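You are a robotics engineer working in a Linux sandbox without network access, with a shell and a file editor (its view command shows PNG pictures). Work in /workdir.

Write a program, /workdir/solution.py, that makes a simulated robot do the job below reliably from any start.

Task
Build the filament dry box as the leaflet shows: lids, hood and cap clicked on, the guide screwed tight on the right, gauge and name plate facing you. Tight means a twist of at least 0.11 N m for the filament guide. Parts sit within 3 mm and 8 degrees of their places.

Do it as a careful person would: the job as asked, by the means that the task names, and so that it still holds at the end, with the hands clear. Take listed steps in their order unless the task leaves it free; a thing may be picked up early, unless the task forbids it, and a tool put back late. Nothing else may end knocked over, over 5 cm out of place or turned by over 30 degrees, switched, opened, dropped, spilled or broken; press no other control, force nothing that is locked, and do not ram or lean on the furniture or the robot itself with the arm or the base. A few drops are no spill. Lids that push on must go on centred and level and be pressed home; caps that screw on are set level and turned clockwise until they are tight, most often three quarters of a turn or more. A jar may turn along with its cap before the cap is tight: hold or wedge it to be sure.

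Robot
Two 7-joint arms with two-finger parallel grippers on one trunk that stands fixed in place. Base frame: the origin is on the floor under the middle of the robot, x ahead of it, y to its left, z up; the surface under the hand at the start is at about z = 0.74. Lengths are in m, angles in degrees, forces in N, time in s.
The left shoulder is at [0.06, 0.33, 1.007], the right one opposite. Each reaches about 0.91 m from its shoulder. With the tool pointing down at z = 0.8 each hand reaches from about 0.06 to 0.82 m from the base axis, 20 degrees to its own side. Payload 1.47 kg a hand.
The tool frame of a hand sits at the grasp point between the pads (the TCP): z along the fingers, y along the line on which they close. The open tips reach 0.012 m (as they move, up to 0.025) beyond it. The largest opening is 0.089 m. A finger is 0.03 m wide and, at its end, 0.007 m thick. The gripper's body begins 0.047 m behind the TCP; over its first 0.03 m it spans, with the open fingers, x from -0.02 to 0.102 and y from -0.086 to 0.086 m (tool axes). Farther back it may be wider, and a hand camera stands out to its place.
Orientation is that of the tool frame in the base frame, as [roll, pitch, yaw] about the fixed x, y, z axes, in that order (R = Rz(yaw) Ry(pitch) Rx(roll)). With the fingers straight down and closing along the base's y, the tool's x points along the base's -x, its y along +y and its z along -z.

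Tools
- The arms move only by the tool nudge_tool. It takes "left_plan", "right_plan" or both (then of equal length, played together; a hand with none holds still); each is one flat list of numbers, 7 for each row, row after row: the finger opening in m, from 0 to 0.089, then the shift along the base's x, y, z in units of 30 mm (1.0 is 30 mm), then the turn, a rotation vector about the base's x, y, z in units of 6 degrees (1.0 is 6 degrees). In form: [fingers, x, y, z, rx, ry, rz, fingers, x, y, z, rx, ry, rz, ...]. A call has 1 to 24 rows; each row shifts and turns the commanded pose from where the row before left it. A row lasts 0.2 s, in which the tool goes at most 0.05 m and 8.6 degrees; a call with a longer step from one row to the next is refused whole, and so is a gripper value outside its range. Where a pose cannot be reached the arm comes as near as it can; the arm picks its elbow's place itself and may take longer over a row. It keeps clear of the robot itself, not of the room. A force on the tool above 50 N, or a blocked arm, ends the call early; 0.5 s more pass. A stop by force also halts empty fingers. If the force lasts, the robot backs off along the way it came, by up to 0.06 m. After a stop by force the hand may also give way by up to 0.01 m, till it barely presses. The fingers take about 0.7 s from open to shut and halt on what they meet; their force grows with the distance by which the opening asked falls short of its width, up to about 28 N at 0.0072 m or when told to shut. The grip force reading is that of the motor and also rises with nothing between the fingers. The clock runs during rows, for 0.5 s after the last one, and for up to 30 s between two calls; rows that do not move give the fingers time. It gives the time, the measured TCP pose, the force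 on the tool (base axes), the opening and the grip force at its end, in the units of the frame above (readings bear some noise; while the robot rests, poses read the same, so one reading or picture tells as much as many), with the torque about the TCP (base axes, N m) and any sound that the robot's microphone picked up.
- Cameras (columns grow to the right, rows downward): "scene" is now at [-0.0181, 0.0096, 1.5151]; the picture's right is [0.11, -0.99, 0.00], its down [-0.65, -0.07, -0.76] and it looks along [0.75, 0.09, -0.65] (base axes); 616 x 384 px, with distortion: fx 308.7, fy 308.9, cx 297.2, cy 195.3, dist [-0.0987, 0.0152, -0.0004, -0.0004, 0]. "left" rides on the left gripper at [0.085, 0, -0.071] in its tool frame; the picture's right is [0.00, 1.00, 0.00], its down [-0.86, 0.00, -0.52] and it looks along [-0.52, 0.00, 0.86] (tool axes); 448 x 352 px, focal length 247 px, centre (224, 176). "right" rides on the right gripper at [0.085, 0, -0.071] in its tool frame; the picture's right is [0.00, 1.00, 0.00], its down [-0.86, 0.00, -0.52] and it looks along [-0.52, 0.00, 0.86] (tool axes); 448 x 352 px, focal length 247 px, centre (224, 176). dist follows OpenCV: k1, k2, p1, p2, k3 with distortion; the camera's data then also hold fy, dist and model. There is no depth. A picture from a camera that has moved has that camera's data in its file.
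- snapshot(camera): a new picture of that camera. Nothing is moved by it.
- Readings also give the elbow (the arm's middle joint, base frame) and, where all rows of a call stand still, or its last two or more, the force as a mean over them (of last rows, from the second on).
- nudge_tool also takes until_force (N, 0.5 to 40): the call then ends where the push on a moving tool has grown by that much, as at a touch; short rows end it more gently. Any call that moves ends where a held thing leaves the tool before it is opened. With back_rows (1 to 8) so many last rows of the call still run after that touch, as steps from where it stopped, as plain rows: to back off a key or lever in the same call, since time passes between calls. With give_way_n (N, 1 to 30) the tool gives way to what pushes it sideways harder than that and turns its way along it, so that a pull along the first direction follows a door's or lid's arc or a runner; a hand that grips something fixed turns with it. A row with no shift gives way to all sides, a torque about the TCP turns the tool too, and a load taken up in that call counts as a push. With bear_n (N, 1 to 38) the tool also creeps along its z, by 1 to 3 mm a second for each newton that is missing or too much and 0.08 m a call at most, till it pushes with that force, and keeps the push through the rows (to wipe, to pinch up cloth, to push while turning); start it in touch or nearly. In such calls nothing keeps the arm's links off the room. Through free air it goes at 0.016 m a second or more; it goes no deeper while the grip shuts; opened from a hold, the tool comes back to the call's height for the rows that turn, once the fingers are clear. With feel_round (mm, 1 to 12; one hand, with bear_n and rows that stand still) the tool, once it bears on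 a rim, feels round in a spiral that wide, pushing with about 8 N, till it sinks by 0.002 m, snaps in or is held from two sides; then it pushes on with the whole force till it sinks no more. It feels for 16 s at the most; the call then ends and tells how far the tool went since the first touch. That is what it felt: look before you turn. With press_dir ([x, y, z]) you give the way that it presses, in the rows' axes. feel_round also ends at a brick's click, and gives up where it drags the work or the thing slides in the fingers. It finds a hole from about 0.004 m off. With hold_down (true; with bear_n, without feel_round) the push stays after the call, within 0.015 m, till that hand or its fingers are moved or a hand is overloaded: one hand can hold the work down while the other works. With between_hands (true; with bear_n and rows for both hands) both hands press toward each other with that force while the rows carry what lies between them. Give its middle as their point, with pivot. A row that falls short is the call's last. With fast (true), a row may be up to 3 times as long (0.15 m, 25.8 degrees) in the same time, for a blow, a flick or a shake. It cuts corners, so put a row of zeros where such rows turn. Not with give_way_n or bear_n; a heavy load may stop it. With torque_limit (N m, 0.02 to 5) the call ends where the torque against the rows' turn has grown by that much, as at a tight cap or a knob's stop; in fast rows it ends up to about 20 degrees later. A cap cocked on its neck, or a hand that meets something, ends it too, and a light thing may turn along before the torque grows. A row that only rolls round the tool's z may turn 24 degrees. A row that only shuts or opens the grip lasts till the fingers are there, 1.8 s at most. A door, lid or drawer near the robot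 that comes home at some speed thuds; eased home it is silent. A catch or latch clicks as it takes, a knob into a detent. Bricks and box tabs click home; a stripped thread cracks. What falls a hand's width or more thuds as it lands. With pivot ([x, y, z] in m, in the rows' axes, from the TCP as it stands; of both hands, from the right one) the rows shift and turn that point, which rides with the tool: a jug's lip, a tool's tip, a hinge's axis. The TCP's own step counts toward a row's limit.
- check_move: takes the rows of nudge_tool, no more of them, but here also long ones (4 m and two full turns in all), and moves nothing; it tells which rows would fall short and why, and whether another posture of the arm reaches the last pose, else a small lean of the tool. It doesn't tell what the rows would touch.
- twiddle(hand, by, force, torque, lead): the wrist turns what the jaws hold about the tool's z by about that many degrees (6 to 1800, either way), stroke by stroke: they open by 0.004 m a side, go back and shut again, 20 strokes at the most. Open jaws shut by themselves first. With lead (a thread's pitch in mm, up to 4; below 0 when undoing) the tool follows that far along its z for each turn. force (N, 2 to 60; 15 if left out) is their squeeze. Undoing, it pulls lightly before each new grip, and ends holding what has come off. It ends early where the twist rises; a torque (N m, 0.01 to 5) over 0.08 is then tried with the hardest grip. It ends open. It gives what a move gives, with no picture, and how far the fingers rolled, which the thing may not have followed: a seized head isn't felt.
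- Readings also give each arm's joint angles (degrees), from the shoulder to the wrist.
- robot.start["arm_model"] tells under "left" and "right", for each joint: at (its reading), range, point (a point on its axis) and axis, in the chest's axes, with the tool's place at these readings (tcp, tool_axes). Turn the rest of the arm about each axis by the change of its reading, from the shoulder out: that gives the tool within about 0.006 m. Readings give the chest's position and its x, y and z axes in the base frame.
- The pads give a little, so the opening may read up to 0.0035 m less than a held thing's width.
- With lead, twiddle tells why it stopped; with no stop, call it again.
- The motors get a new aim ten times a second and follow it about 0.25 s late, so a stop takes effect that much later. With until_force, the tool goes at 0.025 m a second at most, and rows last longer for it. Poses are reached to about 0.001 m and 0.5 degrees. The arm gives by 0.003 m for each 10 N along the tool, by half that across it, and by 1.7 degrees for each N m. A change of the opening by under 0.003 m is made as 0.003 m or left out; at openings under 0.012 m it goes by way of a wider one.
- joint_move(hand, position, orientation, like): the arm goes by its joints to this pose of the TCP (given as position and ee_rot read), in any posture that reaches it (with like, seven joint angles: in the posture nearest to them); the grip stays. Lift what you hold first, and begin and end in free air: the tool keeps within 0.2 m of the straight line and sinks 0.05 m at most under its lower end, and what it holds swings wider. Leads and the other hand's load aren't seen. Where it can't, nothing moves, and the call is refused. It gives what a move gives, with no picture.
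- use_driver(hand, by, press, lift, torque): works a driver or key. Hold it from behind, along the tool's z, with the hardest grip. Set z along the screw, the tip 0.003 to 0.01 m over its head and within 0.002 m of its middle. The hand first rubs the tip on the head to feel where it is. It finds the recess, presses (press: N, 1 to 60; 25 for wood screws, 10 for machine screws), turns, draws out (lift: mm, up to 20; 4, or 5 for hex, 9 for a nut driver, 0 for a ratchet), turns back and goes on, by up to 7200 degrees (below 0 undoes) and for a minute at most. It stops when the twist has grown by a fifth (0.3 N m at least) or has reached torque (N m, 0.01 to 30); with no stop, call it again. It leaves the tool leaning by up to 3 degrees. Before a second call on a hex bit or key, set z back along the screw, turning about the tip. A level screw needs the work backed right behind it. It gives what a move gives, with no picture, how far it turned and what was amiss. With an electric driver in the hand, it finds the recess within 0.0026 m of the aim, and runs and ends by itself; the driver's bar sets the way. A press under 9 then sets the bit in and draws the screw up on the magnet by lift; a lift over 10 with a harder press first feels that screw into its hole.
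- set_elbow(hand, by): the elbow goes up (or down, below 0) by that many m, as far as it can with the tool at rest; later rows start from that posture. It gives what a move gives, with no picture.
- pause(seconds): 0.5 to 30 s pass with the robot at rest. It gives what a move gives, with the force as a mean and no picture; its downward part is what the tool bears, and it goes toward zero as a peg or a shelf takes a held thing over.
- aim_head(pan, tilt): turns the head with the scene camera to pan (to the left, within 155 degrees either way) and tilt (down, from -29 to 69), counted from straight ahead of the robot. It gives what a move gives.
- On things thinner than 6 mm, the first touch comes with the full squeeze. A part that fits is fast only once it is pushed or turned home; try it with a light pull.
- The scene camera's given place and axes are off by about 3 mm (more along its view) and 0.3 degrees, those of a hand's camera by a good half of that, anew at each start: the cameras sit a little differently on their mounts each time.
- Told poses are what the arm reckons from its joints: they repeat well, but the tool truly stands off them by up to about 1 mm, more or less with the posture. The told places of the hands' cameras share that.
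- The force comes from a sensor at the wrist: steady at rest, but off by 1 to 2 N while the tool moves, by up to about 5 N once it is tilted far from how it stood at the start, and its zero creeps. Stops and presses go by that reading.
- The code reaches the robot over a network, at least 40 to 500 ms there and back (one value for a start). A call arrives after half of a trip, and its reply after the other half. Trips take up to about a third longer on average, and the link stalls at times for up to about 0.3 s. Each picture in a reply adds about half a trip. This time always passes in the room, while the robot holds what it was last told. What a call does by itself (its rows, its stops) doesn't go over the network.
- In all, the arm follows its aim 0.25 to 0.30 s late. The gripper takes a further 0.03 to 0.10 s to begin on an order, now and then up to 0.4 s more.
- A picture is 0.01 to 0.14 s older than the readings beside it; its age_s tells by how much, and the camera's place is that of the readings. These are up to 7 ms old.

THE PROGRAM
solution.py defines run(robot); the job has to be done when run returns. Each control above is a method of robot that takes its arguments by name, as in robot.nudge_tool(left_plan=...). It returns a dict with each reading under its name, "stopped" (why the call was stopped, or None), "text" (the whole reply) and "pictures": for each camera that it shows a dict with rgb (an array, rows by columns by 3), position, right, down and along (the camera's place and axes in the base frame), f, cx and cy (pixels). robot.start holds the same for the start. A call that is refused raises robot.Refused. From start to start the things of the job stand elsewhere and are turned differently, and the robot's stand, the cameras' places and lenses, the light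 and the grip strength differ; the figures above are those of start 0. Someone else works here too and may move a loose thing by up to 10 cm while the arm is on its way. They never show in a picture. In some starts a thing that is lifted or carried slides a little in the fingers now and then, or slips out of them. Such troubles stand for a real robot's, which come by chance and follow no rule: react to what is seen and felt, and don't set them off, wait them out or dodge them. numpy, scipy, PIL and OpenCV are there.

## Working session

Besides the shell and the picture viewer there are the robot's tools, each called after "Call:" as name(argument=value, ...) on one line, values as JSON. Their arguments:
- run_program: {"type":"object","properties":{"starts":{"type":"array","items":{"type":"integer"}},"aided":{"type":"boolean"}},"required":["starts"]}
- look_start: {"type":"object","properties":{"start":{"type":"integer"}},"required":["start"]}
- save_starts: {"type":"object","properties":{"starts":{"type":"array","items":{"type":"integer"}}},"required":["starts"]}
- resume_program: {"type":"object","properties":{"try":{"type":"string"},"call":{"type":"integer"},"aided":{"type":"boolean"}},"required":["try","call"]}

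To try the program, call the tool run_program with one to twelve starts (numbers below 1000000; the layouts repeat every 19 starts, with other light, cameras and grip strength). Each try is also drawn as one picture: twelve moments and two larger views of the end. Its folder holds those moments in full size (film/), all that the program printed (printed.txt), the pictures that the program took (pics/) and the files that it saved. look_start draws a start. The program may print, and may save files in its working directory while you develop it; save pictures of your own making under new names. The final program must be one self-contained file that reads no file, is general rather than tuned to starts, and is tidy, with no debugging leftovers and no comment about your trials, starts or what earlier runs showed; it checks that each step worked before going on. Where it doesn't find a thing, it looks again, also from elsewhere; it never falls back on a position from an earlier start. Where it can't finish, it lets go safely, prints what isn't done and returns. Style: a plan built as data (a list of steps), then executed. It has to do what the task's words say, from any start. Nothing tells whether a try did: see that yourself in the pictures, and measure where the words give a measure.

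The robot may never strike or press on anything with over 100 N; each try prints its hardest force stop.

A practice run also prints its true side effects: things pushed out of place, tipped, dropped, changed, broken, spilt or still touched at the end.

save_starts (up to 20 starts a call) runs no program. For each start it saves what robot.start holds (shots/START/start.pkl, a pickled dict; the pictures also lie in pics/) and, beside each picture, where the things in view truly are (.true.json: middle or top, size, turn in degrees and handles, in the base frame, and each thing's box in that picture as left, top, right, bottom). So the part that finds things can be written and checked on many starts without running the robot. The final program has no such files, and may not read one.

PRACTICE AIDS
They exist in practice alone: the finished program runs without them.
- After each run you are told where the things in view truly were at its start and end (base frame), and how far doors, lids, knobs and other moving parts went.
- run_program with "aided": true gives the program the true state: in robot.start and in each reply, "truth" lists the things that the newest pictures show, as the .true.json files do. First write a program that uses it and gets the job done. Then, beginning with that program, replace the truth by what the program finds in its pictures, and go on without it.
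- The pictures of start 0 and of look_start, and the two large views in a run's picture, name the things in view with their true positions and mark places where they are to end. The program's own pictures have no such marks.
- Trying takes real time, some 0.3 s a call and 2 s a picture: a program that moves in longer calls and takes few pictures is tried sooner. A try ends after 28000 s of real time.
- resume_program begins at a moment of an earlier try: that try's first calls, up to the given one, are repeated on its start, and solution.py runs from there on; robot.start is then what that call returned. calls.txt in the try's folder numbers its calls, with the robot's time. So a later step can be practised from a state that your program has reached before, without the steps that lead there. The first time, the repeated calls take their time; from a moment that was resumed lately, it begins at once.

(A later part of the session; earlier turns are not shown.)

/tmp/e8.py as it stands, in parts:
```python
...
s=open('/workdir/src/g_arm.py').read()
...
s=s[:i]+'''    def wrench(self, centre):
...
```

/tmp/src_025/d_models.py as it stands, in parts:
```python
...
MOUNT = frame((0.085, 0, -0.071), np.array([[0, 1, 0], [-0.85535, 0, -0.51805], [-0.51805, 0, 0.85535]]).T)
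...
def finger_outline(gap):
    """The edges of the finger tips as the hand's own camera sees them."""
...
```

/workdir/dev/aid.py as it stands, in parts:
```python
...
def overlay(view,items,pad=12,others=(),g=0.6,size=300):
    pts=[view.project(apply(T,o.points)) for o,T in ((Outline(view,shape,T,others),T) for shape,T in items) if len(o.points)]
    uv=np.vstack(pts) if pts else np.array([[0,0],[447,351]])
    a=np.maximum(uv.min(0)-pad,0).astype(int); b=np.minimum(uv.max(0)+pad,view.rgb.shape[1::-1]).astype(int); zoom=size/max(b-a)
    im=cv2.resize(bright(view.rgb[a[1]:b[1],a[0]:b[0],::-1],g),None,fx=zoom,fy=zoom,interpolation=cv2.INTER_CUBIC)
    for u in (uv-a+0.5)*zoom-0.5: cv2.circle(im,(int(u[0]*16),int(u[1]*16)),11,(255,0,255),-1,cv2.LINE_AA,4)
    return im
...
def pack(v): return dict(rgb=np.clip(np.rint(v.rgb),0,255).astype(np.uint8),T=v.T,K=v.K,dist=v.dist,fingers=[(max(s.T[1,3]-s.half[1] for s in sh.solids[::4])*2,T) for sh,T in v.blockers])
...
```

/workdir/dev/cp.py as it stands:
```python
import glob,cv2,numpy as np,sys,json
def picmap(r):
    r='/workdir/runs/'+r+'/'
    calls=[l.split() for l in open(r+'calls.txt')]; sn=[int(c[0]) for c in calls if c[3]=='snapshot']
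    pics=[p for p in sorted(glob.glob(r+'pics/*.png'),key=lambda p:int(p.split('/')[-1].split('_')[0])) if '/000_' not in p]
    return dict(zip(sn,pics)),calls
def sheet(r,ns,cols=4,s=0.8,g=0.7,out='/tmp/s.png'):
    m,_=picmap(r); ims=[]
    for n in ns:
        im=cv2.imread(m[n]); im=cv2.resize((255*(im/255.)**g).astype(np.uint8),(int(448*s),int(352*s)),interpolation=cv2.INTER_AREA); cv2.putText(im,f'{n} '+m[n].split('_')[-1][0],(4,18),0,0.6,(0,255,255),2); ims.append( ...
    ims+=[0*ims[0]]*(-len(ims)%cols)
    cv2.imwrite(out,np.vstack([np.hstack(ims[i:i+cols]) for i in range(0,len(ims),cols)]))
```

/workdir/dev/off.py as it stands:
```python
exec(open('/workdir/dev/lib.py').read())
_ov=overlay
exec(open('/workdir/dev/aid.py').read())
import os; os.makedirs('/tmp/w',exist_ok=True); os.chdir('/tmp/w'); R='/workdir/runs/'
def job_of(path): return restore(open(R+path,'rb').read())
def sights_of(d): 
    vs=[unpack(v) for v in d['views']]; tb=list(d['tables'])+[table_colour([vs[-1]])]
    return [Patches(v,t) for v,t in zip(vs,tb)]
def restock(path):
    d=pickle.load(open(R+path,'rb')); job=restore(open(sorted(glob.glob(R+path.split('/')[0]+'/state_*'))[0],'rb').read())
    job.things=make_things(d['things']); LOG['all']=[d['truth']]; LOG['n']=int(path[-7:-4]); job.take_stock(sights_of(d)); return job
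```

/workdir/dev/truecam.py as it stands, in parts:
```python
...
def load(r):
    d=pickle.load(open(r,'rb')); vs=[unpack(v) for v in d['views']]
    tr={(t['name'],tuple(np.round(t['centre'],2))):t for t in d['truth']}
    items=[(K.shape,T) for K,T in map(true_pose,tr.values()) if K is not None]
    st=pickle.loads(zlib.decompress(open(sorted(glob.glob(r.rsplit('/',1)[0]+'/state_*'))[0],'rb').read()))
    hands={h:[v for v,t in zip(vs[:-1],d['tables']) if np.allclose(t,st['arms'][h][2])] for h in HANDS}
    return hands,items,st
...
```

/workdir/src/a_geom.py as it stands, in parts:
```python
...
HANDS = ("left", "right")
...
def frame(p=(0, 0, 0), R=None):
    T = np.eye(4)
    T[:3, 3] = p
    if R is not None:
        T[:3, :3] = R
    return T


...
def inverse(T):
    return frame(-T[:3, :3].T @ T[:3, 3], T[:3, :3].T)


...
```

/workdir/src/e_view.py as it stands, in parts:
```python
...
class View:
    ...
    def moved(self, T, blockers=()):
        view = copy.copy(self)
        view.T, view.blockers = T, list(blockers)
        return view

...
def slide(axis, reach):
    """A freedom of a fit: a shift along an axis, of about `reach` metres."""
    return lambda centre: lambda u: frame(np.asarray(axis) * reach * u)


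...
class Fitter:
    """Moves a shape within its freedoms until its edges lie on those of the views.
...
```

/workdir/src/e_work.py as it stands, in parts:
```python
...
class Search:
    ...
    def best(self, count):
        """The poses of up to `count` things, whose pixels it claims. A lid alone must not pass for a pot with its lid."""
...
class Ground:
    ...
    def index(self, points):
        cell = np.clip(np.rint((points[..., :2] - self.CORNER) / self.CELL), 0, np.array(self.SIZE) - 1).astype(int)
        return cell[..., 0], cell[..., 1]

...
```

```bash
cd /workdir; cat > /tmp/c3.py <<'E'
import sys; sys.argv=sys.argv[:1]
exec(open('/workdir/dev/truecam.py').read())
hands,items,st=load(R+'049_start181/survey_029.pkl')
rows=[]
for h in HANDS:
    v=hands[h][0]; tool=v.blockers[0][1]; w=v.moved(v.T)
    rows.append(overlay(w,[(finger_outline(0.0887),tool)],size=1500))
    print(h,[pack(v)['fingers'][0][0] for v in hands[h]])
cv2.imwrite('/tmp/s.png',np.vstack([r[:,:1490] for r in rows]))
# wide search
for h in HANDS:
    views=[v.moved(MOUNT) for v in hands[h]]
    for reach in (0.005,0.007,0.01):
        f=Fitter(views,finger_outline(0.0887),frame(),[slide(a,reach) for a in MOUNT[:3,:3].T]).best()
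        print(h,reach,(inverse(MOUNT)@inverse(f.T)@MOUNT)[:3,3]*1000,f.score)
E
python3 /tmp/c3.py; grep '^   #' runs/049_start181/log.txt | head -16 | cut -c1-160
```

```text
left [np.float64(0.0887), np.float64(0.0887), np.float64(0.0887), np.float64(0.0887), np.float64(0.0887)]
right [np.float64(0.0887), np.float64(0.0887), np.float64(0.0887), np.float64(0.0887), np.float64(0.0887)]
left 0.005 [-0.18 -1.95  2.22] 0.47802793015894723
left 0.007 [-2.32 -0.91  7.29] 0.7741373179180508
left 0.01 [-2.32 -0.91  7.3 ] 0.7756119592629728
right 0.005 [-1.61 -0.8   1.17] 0.7774471812079828
right 0.007 [-1.61 -0.8   1.17] 0.7784512789305296
right 0.01 [-1.61 -0.8   1.17] 0.7783630301400899
   #1 joint r t3 p [ 379.8 -500.7 1069.5] F [-0.2, 0.1, 0.1] M [-0.01, -0.03, -0.01] g 0.0887 0.0   q [-27 -30  -3 130   4  71 -31]
   #2 joint l t6 p [ 543.7  520.  1039.3] F [0.4, 0.2, -0.1] M [-0.02, 0.06, -0.03] g 0.0887 0.0   q [-19 -11  -6 127  19  36 -37]
   #3 nudge l t8 p [ 543.8  519.5 1040.8] F [0.4, -0.1, 0.0] M [0.01, 0.06, -0.01] g 0.0887 0.1   q [-19 -11  -6 128  20  36 -38]
   #5 nudge l t12 p [ 724.4  420.8 1039.9] F [0.3, 0.2, 0.1] M [-0.03, 0.06, -0.04] g 0.0887 0.2   q [-10  16   1  96   7  37 -13]
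   #7 nudge l t15 p [ 723.8  149.2 1039.8] F [0.3, 0.1, 0.0] M [-0.01, 0.07, -0.02] g 0.0887 0.1   q [ 16  21   2  90 -14  41  26]
   #9 joint l t18 p [ 463.7  310.6 1039.9] F [0.2, 0.1, -0.1] M [-0.02, 0.05, -0.03] g 0.0887 0.1   q [  2 -37   1 150  -2  36   5]
   #10 nudge l t20 p [ 464.1  309.3 1039.8] F [0.3, 0.4, 0.1] M [-0.06, 0.08, -0.05] g 0.0887 0.2   q [  2 -37   1 149  -2  36   5]
   #12 joint l t23 p [ 494.2   81.  1039.8] F [0.3, 0.4, -0.2] M [-0.04, 0.05, -0.04] g 0.0887 0.0   q [ 31 -13   4 128 -25  42  51]
   #13 nudge l t26 p [ 493.1   78.7 1039.9] F [0.4, 0.2, 0.2] M [-0.02, 0.1, -0.03] g 0.0887 0.1   q [ 31 -13   4 128 -25  41  51]
   #15 joint l t30 p [ 379.9  500.4 1070. ] F [0.3, 0.3, -0.2] M [-0.05, 0.04, -0.02] g 0.0887 0.1   q [-27 -30  -3 130   4  71 -31]
   #16 nudge r t32 p [ 543.4 -520.2 1039.7] F [0.0, 0.0, 0.0] M [0.02, 0.02, -0.03] g 0.0887 0.1   q [-20 -11  -5 128  20  36 -38]
   #18 nudge r t35 p [ 724.9 -420.  1039.7] F [-0.2, -0.1, -0.1] M [0.03, -0.03, -0.03] g 0.0887 0.0   q [-10  16   2  96   6  37 -13]
   #20 nudge r t39 p [ 723.6 -149.3 1040.1] F [-0.4, -0.1, -0.2] M [0.04, -0.05, -0.02] g 0.0887 0.1   q [ 15  21   2  90 -15  41  26]
   #22 joint r t42 p [ 463.5 -310.3 1040. ] F [-0.2, 0.1, -0.1] M [0.02, -0.02, -0.04] g 0.0887 0.1   q [  2 -37   1 150  -2  36   5]
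   #23 nudge r t44 p [ 463.8 -310.1 1040. ] F [-0.1, 0.0, -0.2] M [0.03, -0.01, -0.03] g 0.0887 0.1   q [  2 -37   1 150  -2  36   5]
   #25 joint r t46 p [ 494.4  -79.2 1040.1] F [-0.2, -0.1, -0.2] M [0.04, -0.04, -0.02] g 0.0887 0.0   q [ 30 -13   5 128 -25  42  51]
```

View /tmp/s.png

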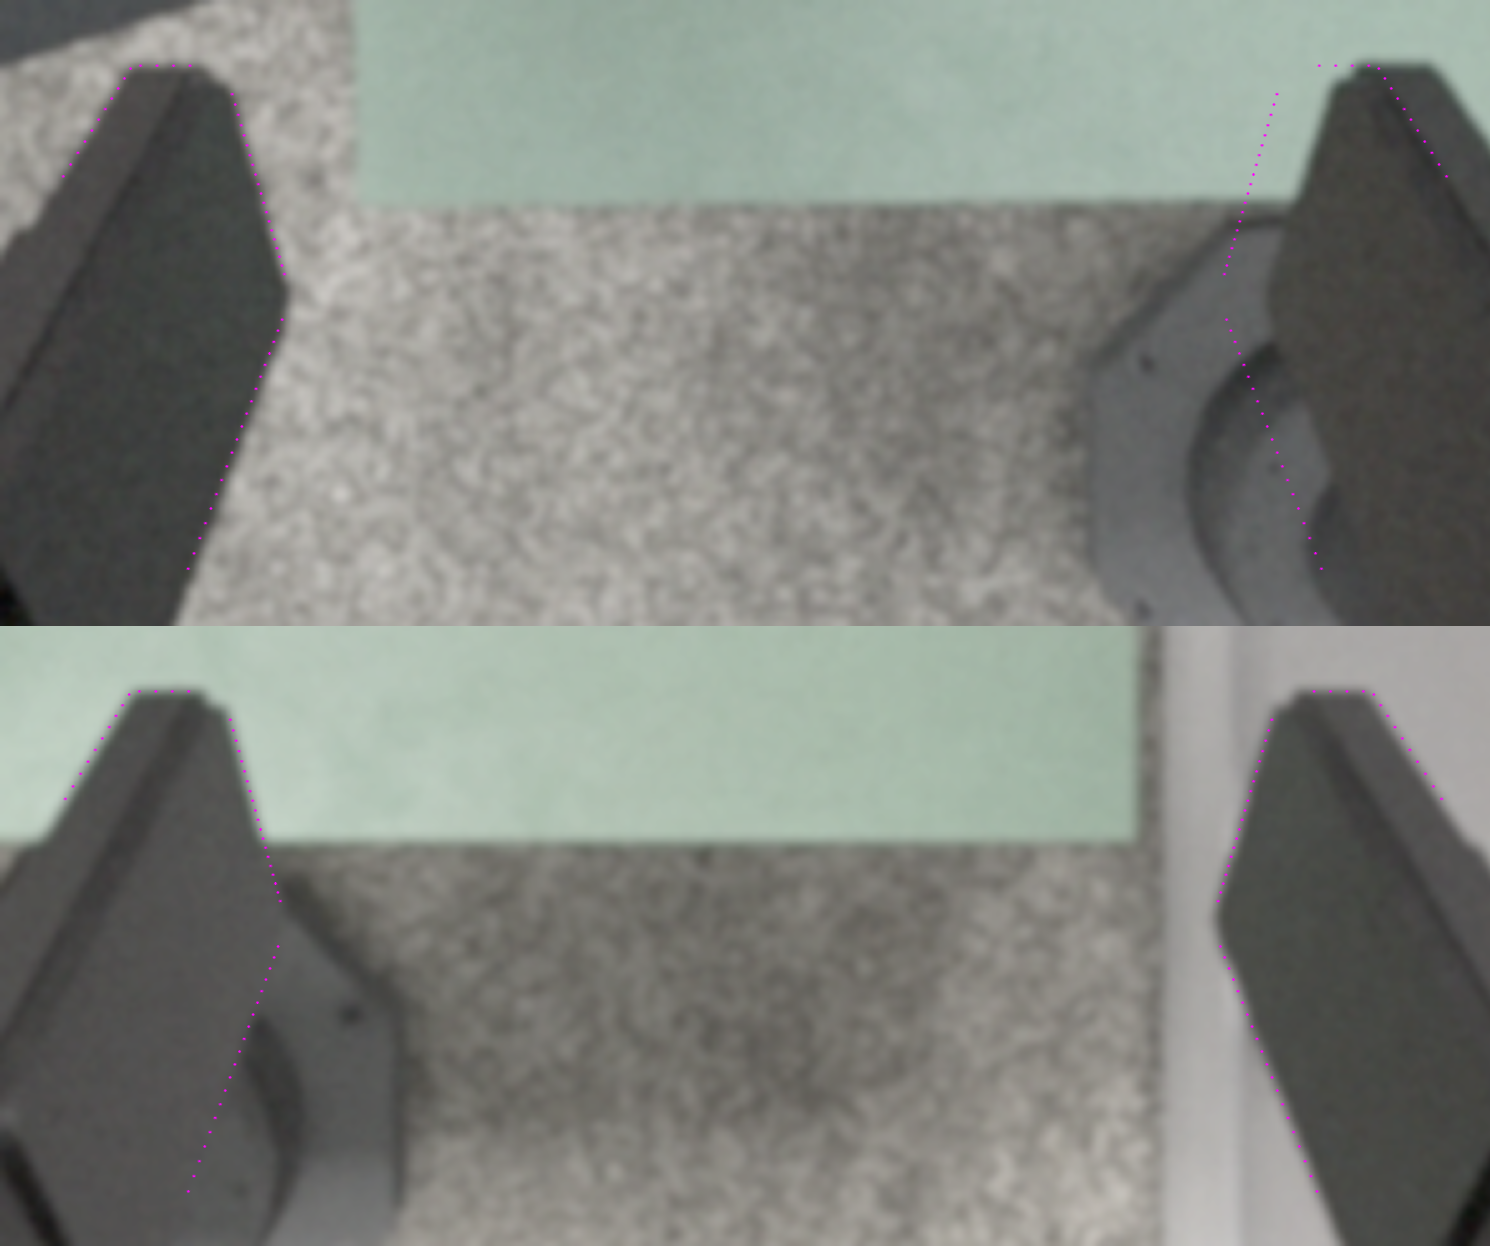

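```bash
cd /workdir; grep -v '^   #' runs/049_start177/log.txt | cut -c1-150 | sed -n '58,74p;234,280p'; cat runs/048_start177/printed.txt; cat src/f_plan.py
```

```text
 #99 down left 0.0
 #102 locate foot moved [-0.1  0.1  0. ] [0. 0. 0.] s0.67/0.44 L0.47 err [-0.9  0.3 -0.3] tilt 0/0 yaw -0.1 
 #102 locate pot moved [-0.2 -0.3  0. ] [0. 0. 0.] s0.77/0.92 L0.64 err [-1.1 -0.  -0.3] tilt 0/0 
 #102 result pot [ 21.8 -77.3  10. ] (22, -77, 10)
== place pot 103 214.6 cpu 25
 #103 plan pot r3 lean 22/22 open 0.054/0.042 q [52 58 -2 67 -2 33  8] to [637.2  27.3 750. ]  cpu 0
 #108 locate pot moved [ 0.8 -0.3  0. ] [0. 0. 0.] s0.73/1.00 L0.66 err [-1.   0.3 -0.2] tilt 0/0 
 #108 plan pot l1 lean 8/8 open 0.054/0.036 q [ 11  18  -3 130  -6  24  28] to [637.2  27.3 750. ]  cpu 0
 #113 locate pot moved [-0.1 -0.6  0. ] [0. 0. 0.] s0.63/1.00 L0.63 err [-1.1 -0.3 -0.2] tilt 0/0 
 #113 plan pot r3 lean 22/22 open 0.054/0.042 q [52 58 -2 67 -2 33  8] to [637.2  27.3 750. ]  cpu 0
 #118 locate pot moved [0.3 0.6 0. ] [0. 0. 0.] s0.74/1.00 L0.66 err [-0.8  0.4 -0.2] tilt 0/0 
 #118 plan pot l1 lean 8/8 open 0.054/0.036 q [ 11  18  -3 130  -6  24  28] to [637.2  27.3 750. ]  cpu 0
 #123 locate pot moved [-0.3 -0.4  0. ] [0. 0. 0.] s0.63/1.00 L0.63 err [-1.1 -0.1 -0.2] tilt 0/0 
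 #123 plan pot r3 lean 22/22 open 0.054/0.042 q [52 58 -2 67 -2 33  8] to [637.2  27.3 750. ]  cpu 0
 #128 locate pot moved [0.4 0.1 0. ] [0. 0. 0.] s0.74/1.00 L0.63 err [-0.7  0.1 -0.2] tilt 0/0 
the pot does not stay in one place; looking again
 #156 found spool m0 [660.5 200.3 806. ] err [-1.5  0.3  0. ] tilt 90/90 yaw 0.2
 #676 plan cap r1 lean 8/8 open 0.042/0.030 q [  8  17  -1 135  -2  20   9] to [ 658.3 -123.7  925.1]  cpu 0
 #680 locate cap moved [-0.1 -0.4  0. ] [0. 0. 0.] s0.82/1.00 L0.63 err [-1.  -0.4  0. ] tilt 0/0 
 #680 plan cap r1 lean 8/8 open 0.042/0.030 q [  8  17  -1 135  -2  20   9] to [ 658.3 -123.7  925.1]  cpu 0
 #683 locate cap moved [0.2 0.2 0. ] [0. 0. 0.] s0.81/1.00 L0.64 err [-0.7 -0.1  0. ] tilt 0/0 
the right arm was stopped in row 7 (right hand): the held thing left the tool; the commanded pose is now the measured one; looking again
 #717 found cap m0 [ 576.5 -232.4  749. ] err [-1.5  0.6 -0. ] tilt 90/90
 #717 stock cpu 7 foot err [-2.   1.  -0.3] tilt 0/0 yaw 0.3 unsure ['cap']
== place cap 718 1458.9 cpu 124
 #718 examine cap
 #733 found cap m0 [ 577.9 -233.1  749. ] err [-0.1 -0.1 -0. ] tilt 90/90
 #733 plan cap r40 lean 0/90 open 0.042/0.030 q [ 11  29   0 113   0  38  20] to [ 656.2 -122.9  925.1]  cpu 3
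 #737 locate cap moved [-0.5  0.5  0. ] [-0. -0. -1.] s0.79/1.00 L0.63 err [-0.6  0.2 -0. ] tilt 90/90 
 #737 plan cap r40 lean 0/90 open 0.042/0.030 q [ 11  29   0 113   0  38  21] to [ 656.2 -122.9  925.1]  cpu 3
 #740 locate cap moved [ 0.1 -0.1  0. ] [ 0.  -0.  -0.2] s0.76/1.00 L0.64 err [-0.5  0.1 -0. ] tilt 90/90 
 #746 held cap moved [-0.2  0.2 -0.3] [0.1 0.1 0. ] s0.82/0.64 L0.65 err [-0.4  0.9 -0.1] tilt 1/0 
 #746 locate guide moved [0. 0. 0.] [0. 0. 0.] s0.00/0.00 L0.08 err [-1.8  1.1  0.3] tilt 0/0 
 #749 held cap moved [-0.4  0.1  0.2] [ 0.1  0.3 -0. ] s0.80/0.64 L0.61 err [-0.5  0.5  0.1] tilt 90/90 
 #753 down left 0.1
the guide is not where it was; looking again
 #785 found cap m0 [ 575.7 -233.4  748. ] err [-1.3 -0.4 -1. ] tilt 90/0
 #785 stock cpu 6 foot err [-0.9  0.7 -0.3] tilt 0/0 yaw 0.2 unsure ['cap']
== place cap 786 1616.0 cpu 144
 #786 examine cap
 #801 found cap m0 [ 577.3 -233.4  749. ] err [ 0.3 -0.4 -0. ] tilt 90/90
 #801 plan cap r39 lean 0/90 open 0.042/0.030 q [ 11  29   0 113   0  38  21] to [ 657.1 -123.3  925.1]  cpu 2
 #805 locate cap moved [-0.6  0.5  0. ] [-0.  -0.   0.1] s0.79/1.00 L0.64 err [-0.3  0.1 -0. ] tilt 90/90 
 #805 plan cap r40 lean 0/90 open 0.042/0.030 q [ 11  29   0 113   0  38  21] to [ 657.1 -123.3  925.1]  cpu 2
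 #808 locate cap moved [ 0.5 -0.   0. ] [ 0.  -0.  -0.3] s0.76/1.00 L0.64 err [ 0.2  0.1 -0. ] tilt 90/90 
 #814 held cap moved [-0.1 -0.  -0.2] [-0.  -0.1 -0. ] s0.84/0.64 L0.65 err [ 0.5 -0.4 -0.2] tilt 1/1 
 #814 locate guide moved [1.3 0.2 0. ] [0. 0. 0.] s0.67/0.15 L0.02 err [0.4 0.9 0.3] tilt 0/0 
 #816 held cap moved [-0.5  0.1  0.4] [ 0.   0.2 -0. ] s0.83/0.63 L0.61 err [-0.7  0.1 -0.7] tilt 90/90 
 #820 down left -0.4
the guide is not where it was; looking again
 #850 found cap m0 [ 576.9 -234.6  748. ] err [-1.1  0.4 -1. ] tilt 90/0
 #850 stock cpu 6 foot err [-1.7  1.  -0.3] tilt 0/0 yaw 0.5 unsure ['cap']
== place cap 851 1766.6 cpu 161
 #851 examine cap
 #866 found cap m0 [ 577.8 -235.2  749. ] err [-0.2 -0.2 -0. ] tilt 90/90
 #866 plan cap r40 lean 0/90 open 0.042/0.030 q [ 10  29   0 113   0  38  21] to [ 656.7 -122.9  925.1]  cpu 3
 #870 locate cap moved [-0.2  0.6  0. ] [ 0.  -0.  -0.3] s0.80/1.00 L0.64 err [-0.4  0.4 -0. ] tilt 90/90 
 #870 plan cap r40 lean 0/90 open 0.042/0.030 q [ 10  29   0 113   0  38  21] to [ 656.7 -122.9  925.1]  cpu 3
 #873 locate cap moved [-0.1  0.   0. ] [-0.  -0.  -0.2] s0.76/1.00 L0.63 err [-0.5  0.4 -0. ] tilt 90/90 
 #879 held cap moved [-0.2 -0.3 -0.1] [ 0.  -0.1  0. ] s0.70/0.64 L0.62 err [-0.   0.   0.3] tilt 1/0 
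 #879 locate guide moved [ 1.4 -0.7  0. ] [0. 0. 0.] s0.75/0.16 L0.24 err [0.1 0.4 0.3] tilt 0/0 
 #883 down left -0.0
 #886 locate guide moved [-0.6 -0.5  0. ] [0. 0. 0.] s0.60/0.70 L0.60 err [-0.5 -0.2  0.3] tilt 0/0 
 #886 locate cap moved [-0.3 -0.3  0. ] [0. 0. 0.] s0.79/1.00 L0.66 err [-0.8 -0.5  0.1] tilt 0/0 
the pot is not where it was; looking again
the pot is not where it was; looking again
the pot is not where it was; looking again
the pot is not where it was; looking again
the pot does not stay in one place; looking again
the lid clicked
the lid clicked
the lid clicked
the left arm was stopped in row 5 (left hand): the held thing left the tool; the commanded pose is now the measured one; looking again
the hood clicked
the guide is tight at 0.36 N m
the cap clicked

# ---------------------------------------------------------------- planning

Hold = collections.namedtuple("Hold", "hand grasp tool q cost")
Access = collections.namedtuple("Access", "hold opening way")
Transfer = collections.namedtuple("Transfer", "pick place goal")
HOVER = 0.065
AT_EASE = 0.03
PICK_MARGINS = (0.012, 0.007, 0.004, 0.0025)
PLACE_MARGINS = (0.006, 0.003, 0.0018)
POSTURES = ((0, 20, 0, 90, 0, 50, 0), (10, 50, -15, 90, -130, 60, 0), (-10, 50, 15, 90, 130, 60, 0))


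def crowded(points, room, bodies):
    """Whether any of the points comes nearer to a body than its room allows."""
    low, high = points.min(axis=0), points.max(axis=0)
    room = np.broadcast_to(room, len(points))
    for shape, T in bodies:
        centre, reach = apply(T, shape.middle), shape.radius + room.max()
        if (centre + reach > low).all() and (centre - reach < high).all():
            near = np.linalg.norm(points - centre, axis=1) < reach
            if near.any() and (shape.clearance(T, points[near]) < room[near]).any():
                return True
    return False


def hand_hits(tool, gap, bodies, extra=0.0):
    points, room = hand_points(round(gap, 4))
    points = apply(tool, points)
    return bool((points[:, 2] - room - extra < TABLE).any()) or crowded(points, room + extra, bodies)


def between(A, B, share, long_way=False):
    """A pose on the way from A to B: a turn about the vertical, a tilt and a straight shift."""
    R = B[:3, :3] @ A[:3, :3].T
    yaw = np.degrees(np.arctan2(R[1, 0] - R[0, 1], R[0, 0] + R[1, 1]))
    tilt = twist_between(turn(Z, yaw) @ A, B)
    yaw -= 360 * np.sign(yaw) * long_way
    tilt = turn(Z, -yaw)[:3, :3] @ tilt
    return frame(A[:3, 3] + share * (B[:3, 3] - A[:3, 3]), (turn(Z, share * yaw) @ turn(tilt, share) @ A)[:3, :3])


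def pair_cost(pair):
    a, b = pair
    return a.cost + b.cost + np.abs(a.q - b.q).max() / 300


def pairs(picks, places):
    """Holds at two places with the same hand and grasp, cheapest first."""
    return sorted(((a, b) for a in picks for b in places if a.hand == b.hand and a.grasp is b.grasp), key=pair_cost)


def lengthened(chains, stops, start):
    """For each stop (a pose and its holds), the cheapest of the costed chains of stops with that one put before it."""
    onward, longer = {}, []
    for cost, chain in chains:
        for hold in chain[0][1]:
            key = hold.hand, id(hold.grasp)
            onward[key] = min(onward.get(key, (np.inf,)), (cost + hold.cost, chain), key=lambda way: way[0])
    for pose, holds in stops:
        ways = [(hold.cost, onward.get((hold.hand, id(hold.grasp)))) for hold in holds]
        ways = [(cost + rest[0], rest[1]) for cost, rest in ways if rest]
        if ways:
            cost, chain = min(ways, key=lambda way: way[0])
            longer.append((cost + 2 * distance(start, pose), [(pose, holds)] + chain))
    return longer


class Planner:
    """Chooses hands, grasps and paths that the arms can reach and that touch nothing.

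    A `whim` above zero shifts the costs about, so that a failed step is not tried the same way again.
    """

    def __init__(self, start):
        self.arms = {hand: Kinematics(start, hand) for hand in HANDS}
        self.whim = 0.0

    def postures(self, hand, tools):
        """The easiest posture for each tool pose and its cost, which is infinite out of reach."""
        arm = self.arms[hand]
        best, cost = np.zeros((len(tools), 7)), np.full(len(tools), np.inf)
        out = tools[:, :3, 3] - 0.247 * tools[:, :3, 2] - arm.shoulder
        near = np.linalg.norm(out, axis=1) < 0.72
        level = tools[:, 2, 2] > -0.75
        for rest in POSTURES:
            some = np.flatnonzero(near & (level | (rest is POSTURES[0])))
            if len(some):
                q, ease = arm.postures(tools[some], rest)
                slack = np.minimum(q - arm.low, arm.high - q).min(axis=1)
                price = 0.04 / np.maximum(ease, 1e-9) + 4 / slack + np.abs(q[:, [2, 4, 6]]).sum(axis=1) / 500
                better = (ease > AT_EASE) & (price < cost[some]) & ~self.too_low(hand, q)
                best[some[better]], cost[some[better]] = q[better], price[better]
        return best, cost + self.whim * (1 + np.sin(40 * self.whim + 2 * arm.side + tools[:, :3, :3].sum(axis=(1, 2)) * 5))

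    def too_low(self, hand, q):
        centres, radii = self.arms[hand].balls(q)
        return (centres[..., 2] - radii < TABLE + 0.005).any(axis=1)

    def arm_hits(self, hand, q, bodies):
        centres, radii = self.arms[hand].balls(q)
        return self.too_low(hand, q)[0] or crowded(centres[0], radii, bodies)

    def track(self, hand, q, tools, bodies, least=0.01):
        """The last posture if the arm can follow these poses from q with the `least` ease, else None."""
        for tool in tools:
            found, ease = self.arms[hand].solve(tool[None], q[None], rounds=5)
            if ease[0] < least or np.abs(found[0] - q).max() > 45 or self.arm_hits(hand, found, bodies):
                return None
            q = found[0]
        return q

    def holds(self, kind, poses, grasps):
        """For each pose of a part, the grasps within reach, cheapest first."""
        found, options = [[] for _ in poses], []
        for grasp, S in itertools.product(grasps, kind.turns):
            tools = np.array(poses) @ S @ grasp.T
            lowest = (tools[:, 2, :3] @ hand_points(round(grasp.width, 4))[0].T).min(axis=1) + tools[:, 2, 3]
            options += [(i, grasp, tools[i]) for i in np.flatnonzero((lowest > TABLE + 0.001) & (tools[:, 2, 2] < 0.05))]
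        for hand in HANDS if options else ():
            for (i, grasp, tool), q, cost in zip(options, *self.postures(hand, np.array([o[2] for o in options]))):
                if np.isfinite(cost):
                    lever = np.hypot(*(tool[:3, 3] - apply(poses[i], kind.shape.middle))[:2]) * (kind is SPOOL)
                    found[i].append(Hold(hand, grasp, tool, q, cost + grasp.cost / 2 + 12 * lever))
        return [sorted(holds, key=lambda hold: hold.cost) for holds in found]

    def access(self, hold, body, bodies, margins):
        """The widest opening and a direction in which the empty hand comes to this hold or leaves it."""
        width, tool = hold.grasp.width, hold.tool
        if hand_hits(tool, width + 0.0025, bodies + [body]) or self.arm_hits(hold.hand, hold.q, bodies + [body]):
            return None
        for margin, way in itertools.product(margins, (-tool[:3, 2], Z)):
            opening = min(OPEN, width + 2 * margin)
            path = [frame(way * d) @ tool for d in np.linspace(0, HOVER, 7)]
            if (not any(hand_hits(T, opening, bodies + [body]) for T in path)
                    and self.track(hold.hand, hold.q, path[3::3], bodies, AT_EASE) is not None):
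                return Access(hold, opening, way)
        return None

    def carry(self, hand, q, start, goal, kind, grip, width, bodies):
        """Tool poses that carry a part, low over all in the way, from one tool pose to above another.

        `grip` is the part's frame in the tool's.
        """
        middle = grip @ frame(kind.shape.middle)
        A, B = start @ middle, goal @ middle
        for long_way in (False, True):
            angle = np.linalg.norm(twist_between(A, B))
            if long_way and angle < 100:
                break
            count = int(max(distance(A, B) / 0.02, abs(360 * long_way - angle) / 8)) + 2
            line_of = [between(A, B, share, long_way) for share in np.linspace(0, 1, count)]
            heights = []
            for T in line_of:
                tool = frame((0, 0, min(A[2, 3], B[2, 3]) - T[2, 3])) @ T @ inverse(middle)
                for lift in np.arange(0, 0.35, 0.008):
                    raised = shift(z=lift) @ tool
                    points = apply(raised @ grip, kind.points)
                    if not (points[:, 2].min() < TABLE + 0.012 or crowded(points, 0.010, bodies)
                            or hand_hits(raised, width, bodies, 0.008)):
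                        break
                heights.append(min(A[2, 3], B[2, 3]) + lift)
            heights[0], heights[-1] = max(heights[0], A[2, 3] + 0.012), max(heights[-1], B[2, 3] + 0.012)
            heights = np.minimum(np.maximum.accumulate(heights), np.maximum.accumulate(heights[::-1])[::-1])
            last = heights[-1]
            heights = ndimage.maximum_filter1d(heights, 3)
            path = [shift(z=z - T[2, 3]) @ T @ inverse(middle) for z, T in zip(np.r_[heights, last], line_of + [B])]
            if self.track(hand, q, [between(start, path[0], 0.5)] + path + [goal], bodies) is not None:
                return path
        return None

    def transfer(self, kind, start, goal, picks, places, bodies, tries=12):
        """The cheapest pair of holds that takes a part from `start` to `goal` in one grasp."""
        known = {}

        def access(hold, T, margins):
            if id(hold) not in known:
                known[id(hold)] = self.access(hold, (kind.shape, T), bodies, margins)
            return known[id(hold)]

        for a, b in pairs(picks, places):
            place = access(b, goal, PLACE_MARGINS)
            pick = place and access(a, start, PICK_MARGINS)
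            if pick:
                grip = inverse(a.grasp.T)
                if self.carry(a.hand, a.q, a.tool, b.tool, kind, grip, a.grasp.width, bodies) is not None:
                    return Transfer(pick, place, goal)
                tries -= 1
                if tries == 0:
                    break
        return None

    def route(self, kind, start, goal, bodies, spots=(), spare=()):
        """The first transfer on the way to the goal, which may lead by some of the free `spots`."""
        picks, places = self.holds(kind, [start, goal], [*kind.grasps, *spare])
        direct = self.transfer(kind, start, goal, picks, places, bodies)
        if direct or not spots:
            return direct
        picks = self.usable(picks, (kind.shape, start), bodies, PICK_MARGINS, 12 + 2 * len(spare))
        places = self.usable(places, (kind.shape, goal), bodies, PLACE_MARGINS, 12 + 2 * len(spare))
        if not picks or not places:
            return None
        grasps = list({id(grasp): grasp for grasp in [hold.grasp for hold in picks + places] + list(spare)}.values())
        stops, chains = list(zip(spots, self.holds(kind, spots, grasps))), [(0.0, [(goal, places)])]
        for _ in range(4 if spare else 1):
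            chains = lengthened(chains, stops, start)
            options = [(cost + pair_cost(pair), chain) for cost, chain in chains for pair in pairs(picks, chain[0][1])[:1]]
            for _, chain in sorted(options, key=lambda option: option[0])[:40]:
                legs = (self.transfer(kind, A, B, a, b, bodies, 3)
                        for (A, a), (B, b) in zip([(start, picks)] + chain, chain))
                first = next(legs)
                if first and all(legs):
                    return first
        return None

    def usable(self, holds, body, bodies, margins, most=12):
        """The best hold of each grasp and hand that can be come at."""
        found = {}
        for hold in holds:
            key = hold.hand, id(hold.grasp)
            if key not in found and len(found) < most and self.access(hold, body, bodies, margins):
                found[key] = hold
        return list(found.values())

    def haul(self, kind, start, goal, bodies, spots, fits):
        """A slide over the table to a place from which there is a route to the goal."""
        centre = apply(start, kind.shape.middle)
        moves = [(shift(x, y) @ about(centre, Z, a) @ start, 4 * np.hypot(x, y) + abs(a) / 150)
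                 for x in np.arange(-0.18, 0.01, 0.03) for y in np.arange(-0.12, 0.13, 0.04) for a in range(-90, 91, 18)]
        moves = [(T, effort) for T, effort in moves if fits(T)]
        poses = [T for T, _ in moves]
        picks = self.usable(self.holds(kind, [start], kind.hauls)[0], (kind.shape, start), bodies, PICK_MARGINS[:2])
        options = [(pair_cost(pair) + later[0].cost * 2 + effort, T, pair)
                   for (T, effort), holds, later in zip(moves, self.holds(kind, poses, kind.hauls),
                                                       self.holds(kind, poses, kind.grasps))
                   for pair in pairs(picks, holds)[:1] if later] if picks and moves else []
        for _, T, (a, b) in sorted(options, key=lambda option: option[0])[:150]:
            path = [between(start, T, share) for share in np.linspace(0, 1, 10)]
            tools = [P @ a.grasp.T for P in path]
            place = self.access(b, (kind.shape, T), bodies, PICK_MARGINS[:2])
            if (place and not any(crowded(apply(P, kind.points), 0.004, bodies) for P in path[1:])
                    and not any(hand_hits(tool, a.grasp.width, bodies) for tool in tools)
                    and self.track(a.hand, a.q, tools, bodies) is not None and self.route(kind, T, goal, bodies, spots)):
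                return Transfer(self.access(a, (kind.shape, start), bodies, PICK_MARGINS), place, T)
        return None
```

```bash
cd /workdir; python3 -c "
exec(open('/workdir/dev/cp.py').read())
m,calls=picmap('048_start177')
ks=[k for k in m if 75<k<300]
print([(k,m[k].split('_')[-1][0]) for k in ks])
sc=[k for k in ks if 'scene' in m[k]]
sel=[]
for s in sc:
    i=ks.index(s); sel+=ks[max(i-12,0):i-10]
print(sel); sheet('048_start177',sel+[k for k in ks if k>271][:4],4,0.9)
"
```

```text
[(79, 'r'), (84, 'l'), (89, 'l'), (91, 'l'), (93, 'l'), (96, 'l'), (98, 'l'), (101, 'r'), (103, 'r'), (105, 'r'), (108, 'r'), (110, 'r'), (112, 's'), (115, 'l'), (120, 'r'), (124, 'r'), (129, 'l'), (133, 'l'), (136, 'l'), (141, 'l'), (143, 'l'), (145, 'l'), (148, 'l'), (150, 'l'), (153, 'r'), (155, 'r'), (157, 'r'), (160, 'r'), (163, 'r'), (165, 's'), (168, 'l'), (173, 'r'), (177, 'r'), (182, 'l'), (186, 'l'), (189, 'l'), (194, 'l'), (196, 'l'), (198, 'l'), (201, 'l'), (204, 'l'), (207, 'r'), (209, 'r'), (211, 'r'), (214, 'r'), (217, 'r'), (219, 's'), (222, 'l'), (227, 'r'), (231, 'r'), (236, 'l'), (240, 'l'), (243, 'l'), (248, 'l'), (250, 'l'), (252, 'l'), (255, 'l'), (257, 'l'), (260, 'r'), (262, 'r'), (264, 'r'), (267, 'r'), (269, 'r'), (271, 's'), (274, 'l'), (279, 'r'), (283, 'r'), (288, 'l'), (292, 'l'), (296, 'l'), (299, 'l')]
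[79, 84, 133, 136, 186, 189, 240, 243]
```

View /tmp/s.png

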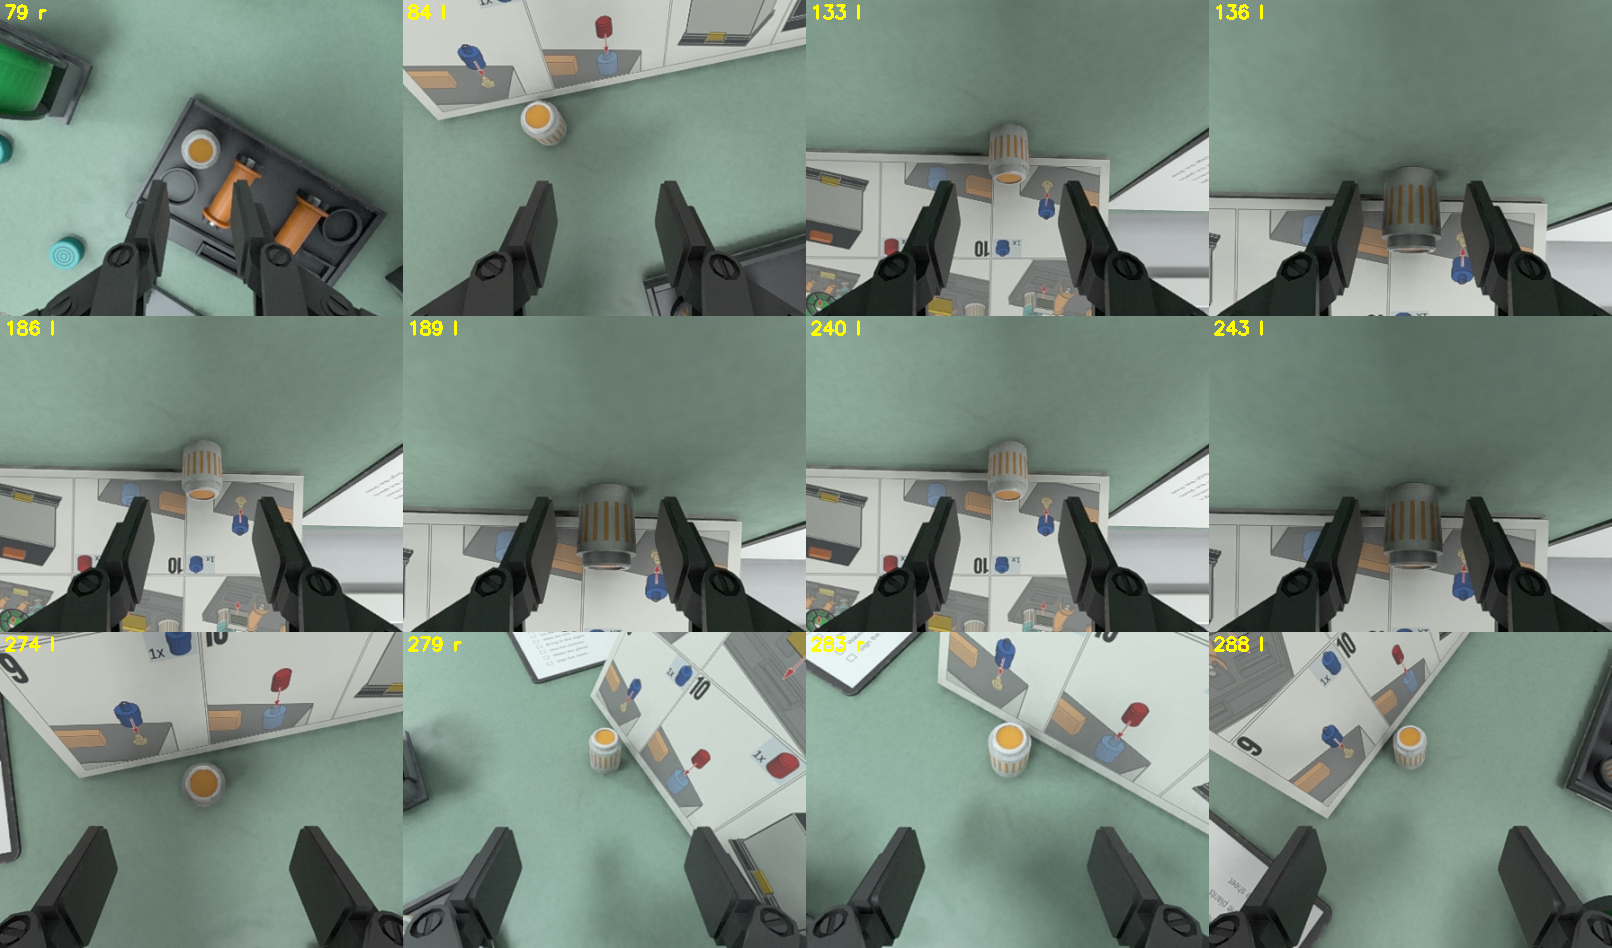

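```bash
cd /workdir; cat > /tmp/l.py <<'E'
import re,glob,numpy as np,collections
rows=[]
for f in sorted(glob.glob('/workdir/runs/0[34]*/log.txt')):
    for l in open(f):
        m=re.match(r' #(\d+) locate (.+?) moved .* s([\d.]+)/([\d.]+) L([\d.]+) (err \[(.*?)\])?',l)
        if m and m[2] not in('foot','hood') and '181' not in f:
            e=np.linalg.norm([float(x) for x in m[7].split()]) if m[7] else 99
            rows.append((f.split('/')[-2],m[1],m[2],float(m[3]),float(m[4]),float(m[5]),round(e,1)))
print(len(rows))
print('good but weak'); [print(r) for r in rows if r[6]<4 and (r[5]<0.27 or r[3]<0.27)]
print('wrong'); [print(r) for r in rows if r[6]>=4]
E
python3 /tmp/l.py; grep -n "POT = " -B1 -A8 src/d_parts.py; sed -n 1,25p src/c_shape.py
```

```text
2672
good but weak
('033_start101', '99', 'pot', 0.64, 1.0, 0.21, np.float64(2.3))
('038_start123', '382', 'gauge', 0.6, 1.0, 0.26, np.float64(1.3))
('038_start130', '621', 'guide', 0.9, 0.32, 0.25, np.float64(0.6))
('038_start131', '130', 'pot', 0.69, 0.89, 0.15, np.float64(1.0))
('038_start132', '648', 'guide', 0.79, 0.34, 0.12, np.float64(1.0))
('038_start132', '711', 'guide', 0.88, 0.33, 0.23, np.float64(0.9))
('038_start132', '721', 'guide', 0.74, 0.39, 0.18, np.float64(0.8))
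('038_start132', '789', 'guide', 0.69, 0.39, 0.15, np.float64(1.0))
('038_start132', '1051', 'guide', 0.52, 0.3, 0.18, np.float64(0.6))
('041_start137', '232', 'gauge', 0.65, 1.0, 0.23, np.float64(0.8))
('049_start177', '746', 'guide', 0.0, 0.0, 0.08, np.float64(2.1))
('049_start177', '814', 'guide', 0.67, 0.15, 0.02, np.float64(1.0))
('049_start177', '879', 'guide', 0.75, 0.16, 0.24, np.float64(0.5))
wrong
('030_start106', '118', 'pot', 0.04, 1.0, 0.0, np.float64(87.2))
('030_start112', '267', 'lid', 0.04, 1.0, 0.0, np.float64(66.1))
('030_start98', '114', 'pot', 0.04, 1.0, 0.0, np.float64(72.1))
('034_start101', '186', 'lid', 0.65, 1.0, 0.68, 99)
('034_start101', '189', 'lid', 0.71, 1.0, 0.69, 99)
('035_start101', '218', 'lid', 0.6, 1.0, 0.67, 99)
('035_start101', '221', 'lid', 0.67, 1.0, 0.67, 99)
('035_start101', '236', 'lid', 0.74, 1.0, 0.54, 99)
('035_start101', '239', 'lid', 0.65, 1.0, 0.39, 99)
('035_start101', '284', 'roller', 0.61, 0.88, 0.63, 99)
('035_start101', '287', 'roller', 0.62, 0.87, 0.63, 99)
('035_start101', '299', 'roller', 0.59, 0.96, 0.67, 99)
('035_start101', '302', 'roller', 0.6, 0.9, 0.63, 99)
('035_start101', '305', 'roller', 0.63, 0.88, 0.61, 99)
('035_start101', '317', 'roller', 0.62, 0.96, 0.63, 99)
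('035_start101', '335', 'pot', 0.55, 1.0, 0.33, 99)
('035_start101', '339', 'pot', 0.79, 1.0, 0.35, 99)
('035_start101', '342', 'pot', 0.67, 1.0, 0.35, 99)
('035_start101', '373', 'pot', 0.68, 1.0, 0.56, 99)
('035_start101', '376', 'pot', 0.61, 1.0, 0.44, 99)
('035_start101', '403', 'pot', 0.69, 1.0, 0.62, 99)
('035_start101', '406', 'pot', 0.72, 1.0, 0.58, 99)
('035_start101', '422', 'pot', 0.7, 0.91, 0.51, 99)
('035_start101', '425', 'pot', 0.8, 1.0, 0.64, 99)
('035_start101', '428', 'pot', 0.67, 1.0, 0.49, 99)
('035_start101', '439', 'pot', 0.75, 0.92, 0.62, 99)
('035_start101', '445', 'pot', 0.7, 1.0, 0.64, 99)
('035_start101', '448', 'pot', 0.75, 1.0, 0.58, 99)
('035_start101', '459', 'pot', 0.77, 0.93, 0.53, 99)
('035_start101', '478', 'lid', 0.75, 1.0, 0.67, 99)
('035_start101', '511', 'lid', 0.67, 1.0, 0.65, 99)
('035_start101', '514', 'lid', 0.69, 1.0, 0.59, 99)
('035_start101', '525', 'lid', 0.72, 1.0, 0.69, 99)
('035_start101', '528', 'lid', 0.74, 1.0, 0.68, 99)
('035_start101', '547', 'lid', 0.7, 1.0, 0.69, 99)
('035_start101', '550', 'lid', 0.71, 1.0, 0.69, 99)
('035_start101', '563', 'lid', 0.71, 1.0, 0.69, 99)
('035_start101', '566', 'lid', 0.73, 1.0, 0.68, 99)
('035_start101', '583', 'lid', 0.75, 1.0, 0.67, 99)
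('035_start101', '586', 'lid', 0.77, 1.0, 0.68, 99)
('038_start116', '72', 'pot', 0.03, 1.0, 0.0, np.float64(67.4))
('038_start117', '72', 'pot', 0.07, 1.0, 0.0, np.float64(58.8))
('038_start129', '707', 'cap', 0.06, 1.0, 0.0, np.float64(81.8))
('038_start129', '1015', 'guide', 0.28, 0.61, 0.46, np.float64(8.6))
('038_start129', '1026', 'guide', 0.24, 0.43, 0.47, np.float64(7.8))
('038_start132', '855', 'guide', 0.51, 0.33, 0.03, np.float64(6.3))
('041_start117', '136', 'lid', 0.07, 1.0, 0.0, np.float64(98.3))
('041_start140', '129', 'lid', 0.05, 1.0, 0.0, np.float64(40.4))
131-              usual=[mm(z=8.5)])
132:POT = Kind("pot",
133-           Shape(painted(WHITE | GREY, cylinder(15, (0, 33.5)), cylinder(12, (33.5, 39.5)), or_else=ORANGE)
134-                 + painted(ORANGE, cylinder(9.3, (39.4, 39.5)))),
135-           ROUND, Z, pinches(mm(z=27), 30, 10, LEANS, sides=(0,)), all_round(mm(z=19.7), 30, 30, 39.5),
136-           rests=ROUND_RESTS, yaws=ALL_YAWS)
137-LID = Kind("lid",
138-           Shape(painted(TEAL, cylinder(15.45, (0, 10.3))) + [cylinder(14.8, (10.3, 10.9))],
139-                 circles=[(0, 0, 0, 12.2)] + [(0, 0, 10.9, r + side) for r in (3.1, 6.6, 10.1) for side in (-0.5, 0.5)]),
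140-           ROUND, Z, pinches(mm(z=8), 31.2, 6.3, LEANS, sides=(0,)), all_round(mm(z=5.45), 31.2, 31, 10.9),

# ---------------------------------------------------------------- solids

BARE, DARK, GREY, WHITE, RED, ORANGE, YELLOW, GREEN, TEAL, BLUE = (1 << bit for bit in range(10))


class Solid:
    """A box, or a cylinder or tube along its z, with its place in the owner's frame (metres).

    It looks "drawn" (its edges show), "plain" (they do not) or "glass" (it hides nothing either).
    """

    def __init__(self, is_round, T, half, look="drawn", bore=-1.0):
        self.is_round, self.T, self.half, self.look, self.bore = is_round, T, np.array(half, float), look, bore
        self.back = inverse(T)
        rims = np.vstack([circle(0, 0, z, half[0], half[0] / 3)[:, :3] for z in (-half[2], half[2])])
        self.corners = apply(T, rims if is_round else self.half * list(itertools.product((-1, 1), repeat=3)))
        self.colour = self.tints = 0

    def placed(self, T):
        solid = Solid(self.is_round, T @ self.T, self.half, self.look, self.bore)
        solid.colour, solid.tints = self.colour, self.tints
        return solid

    def clearance(self, points):
```

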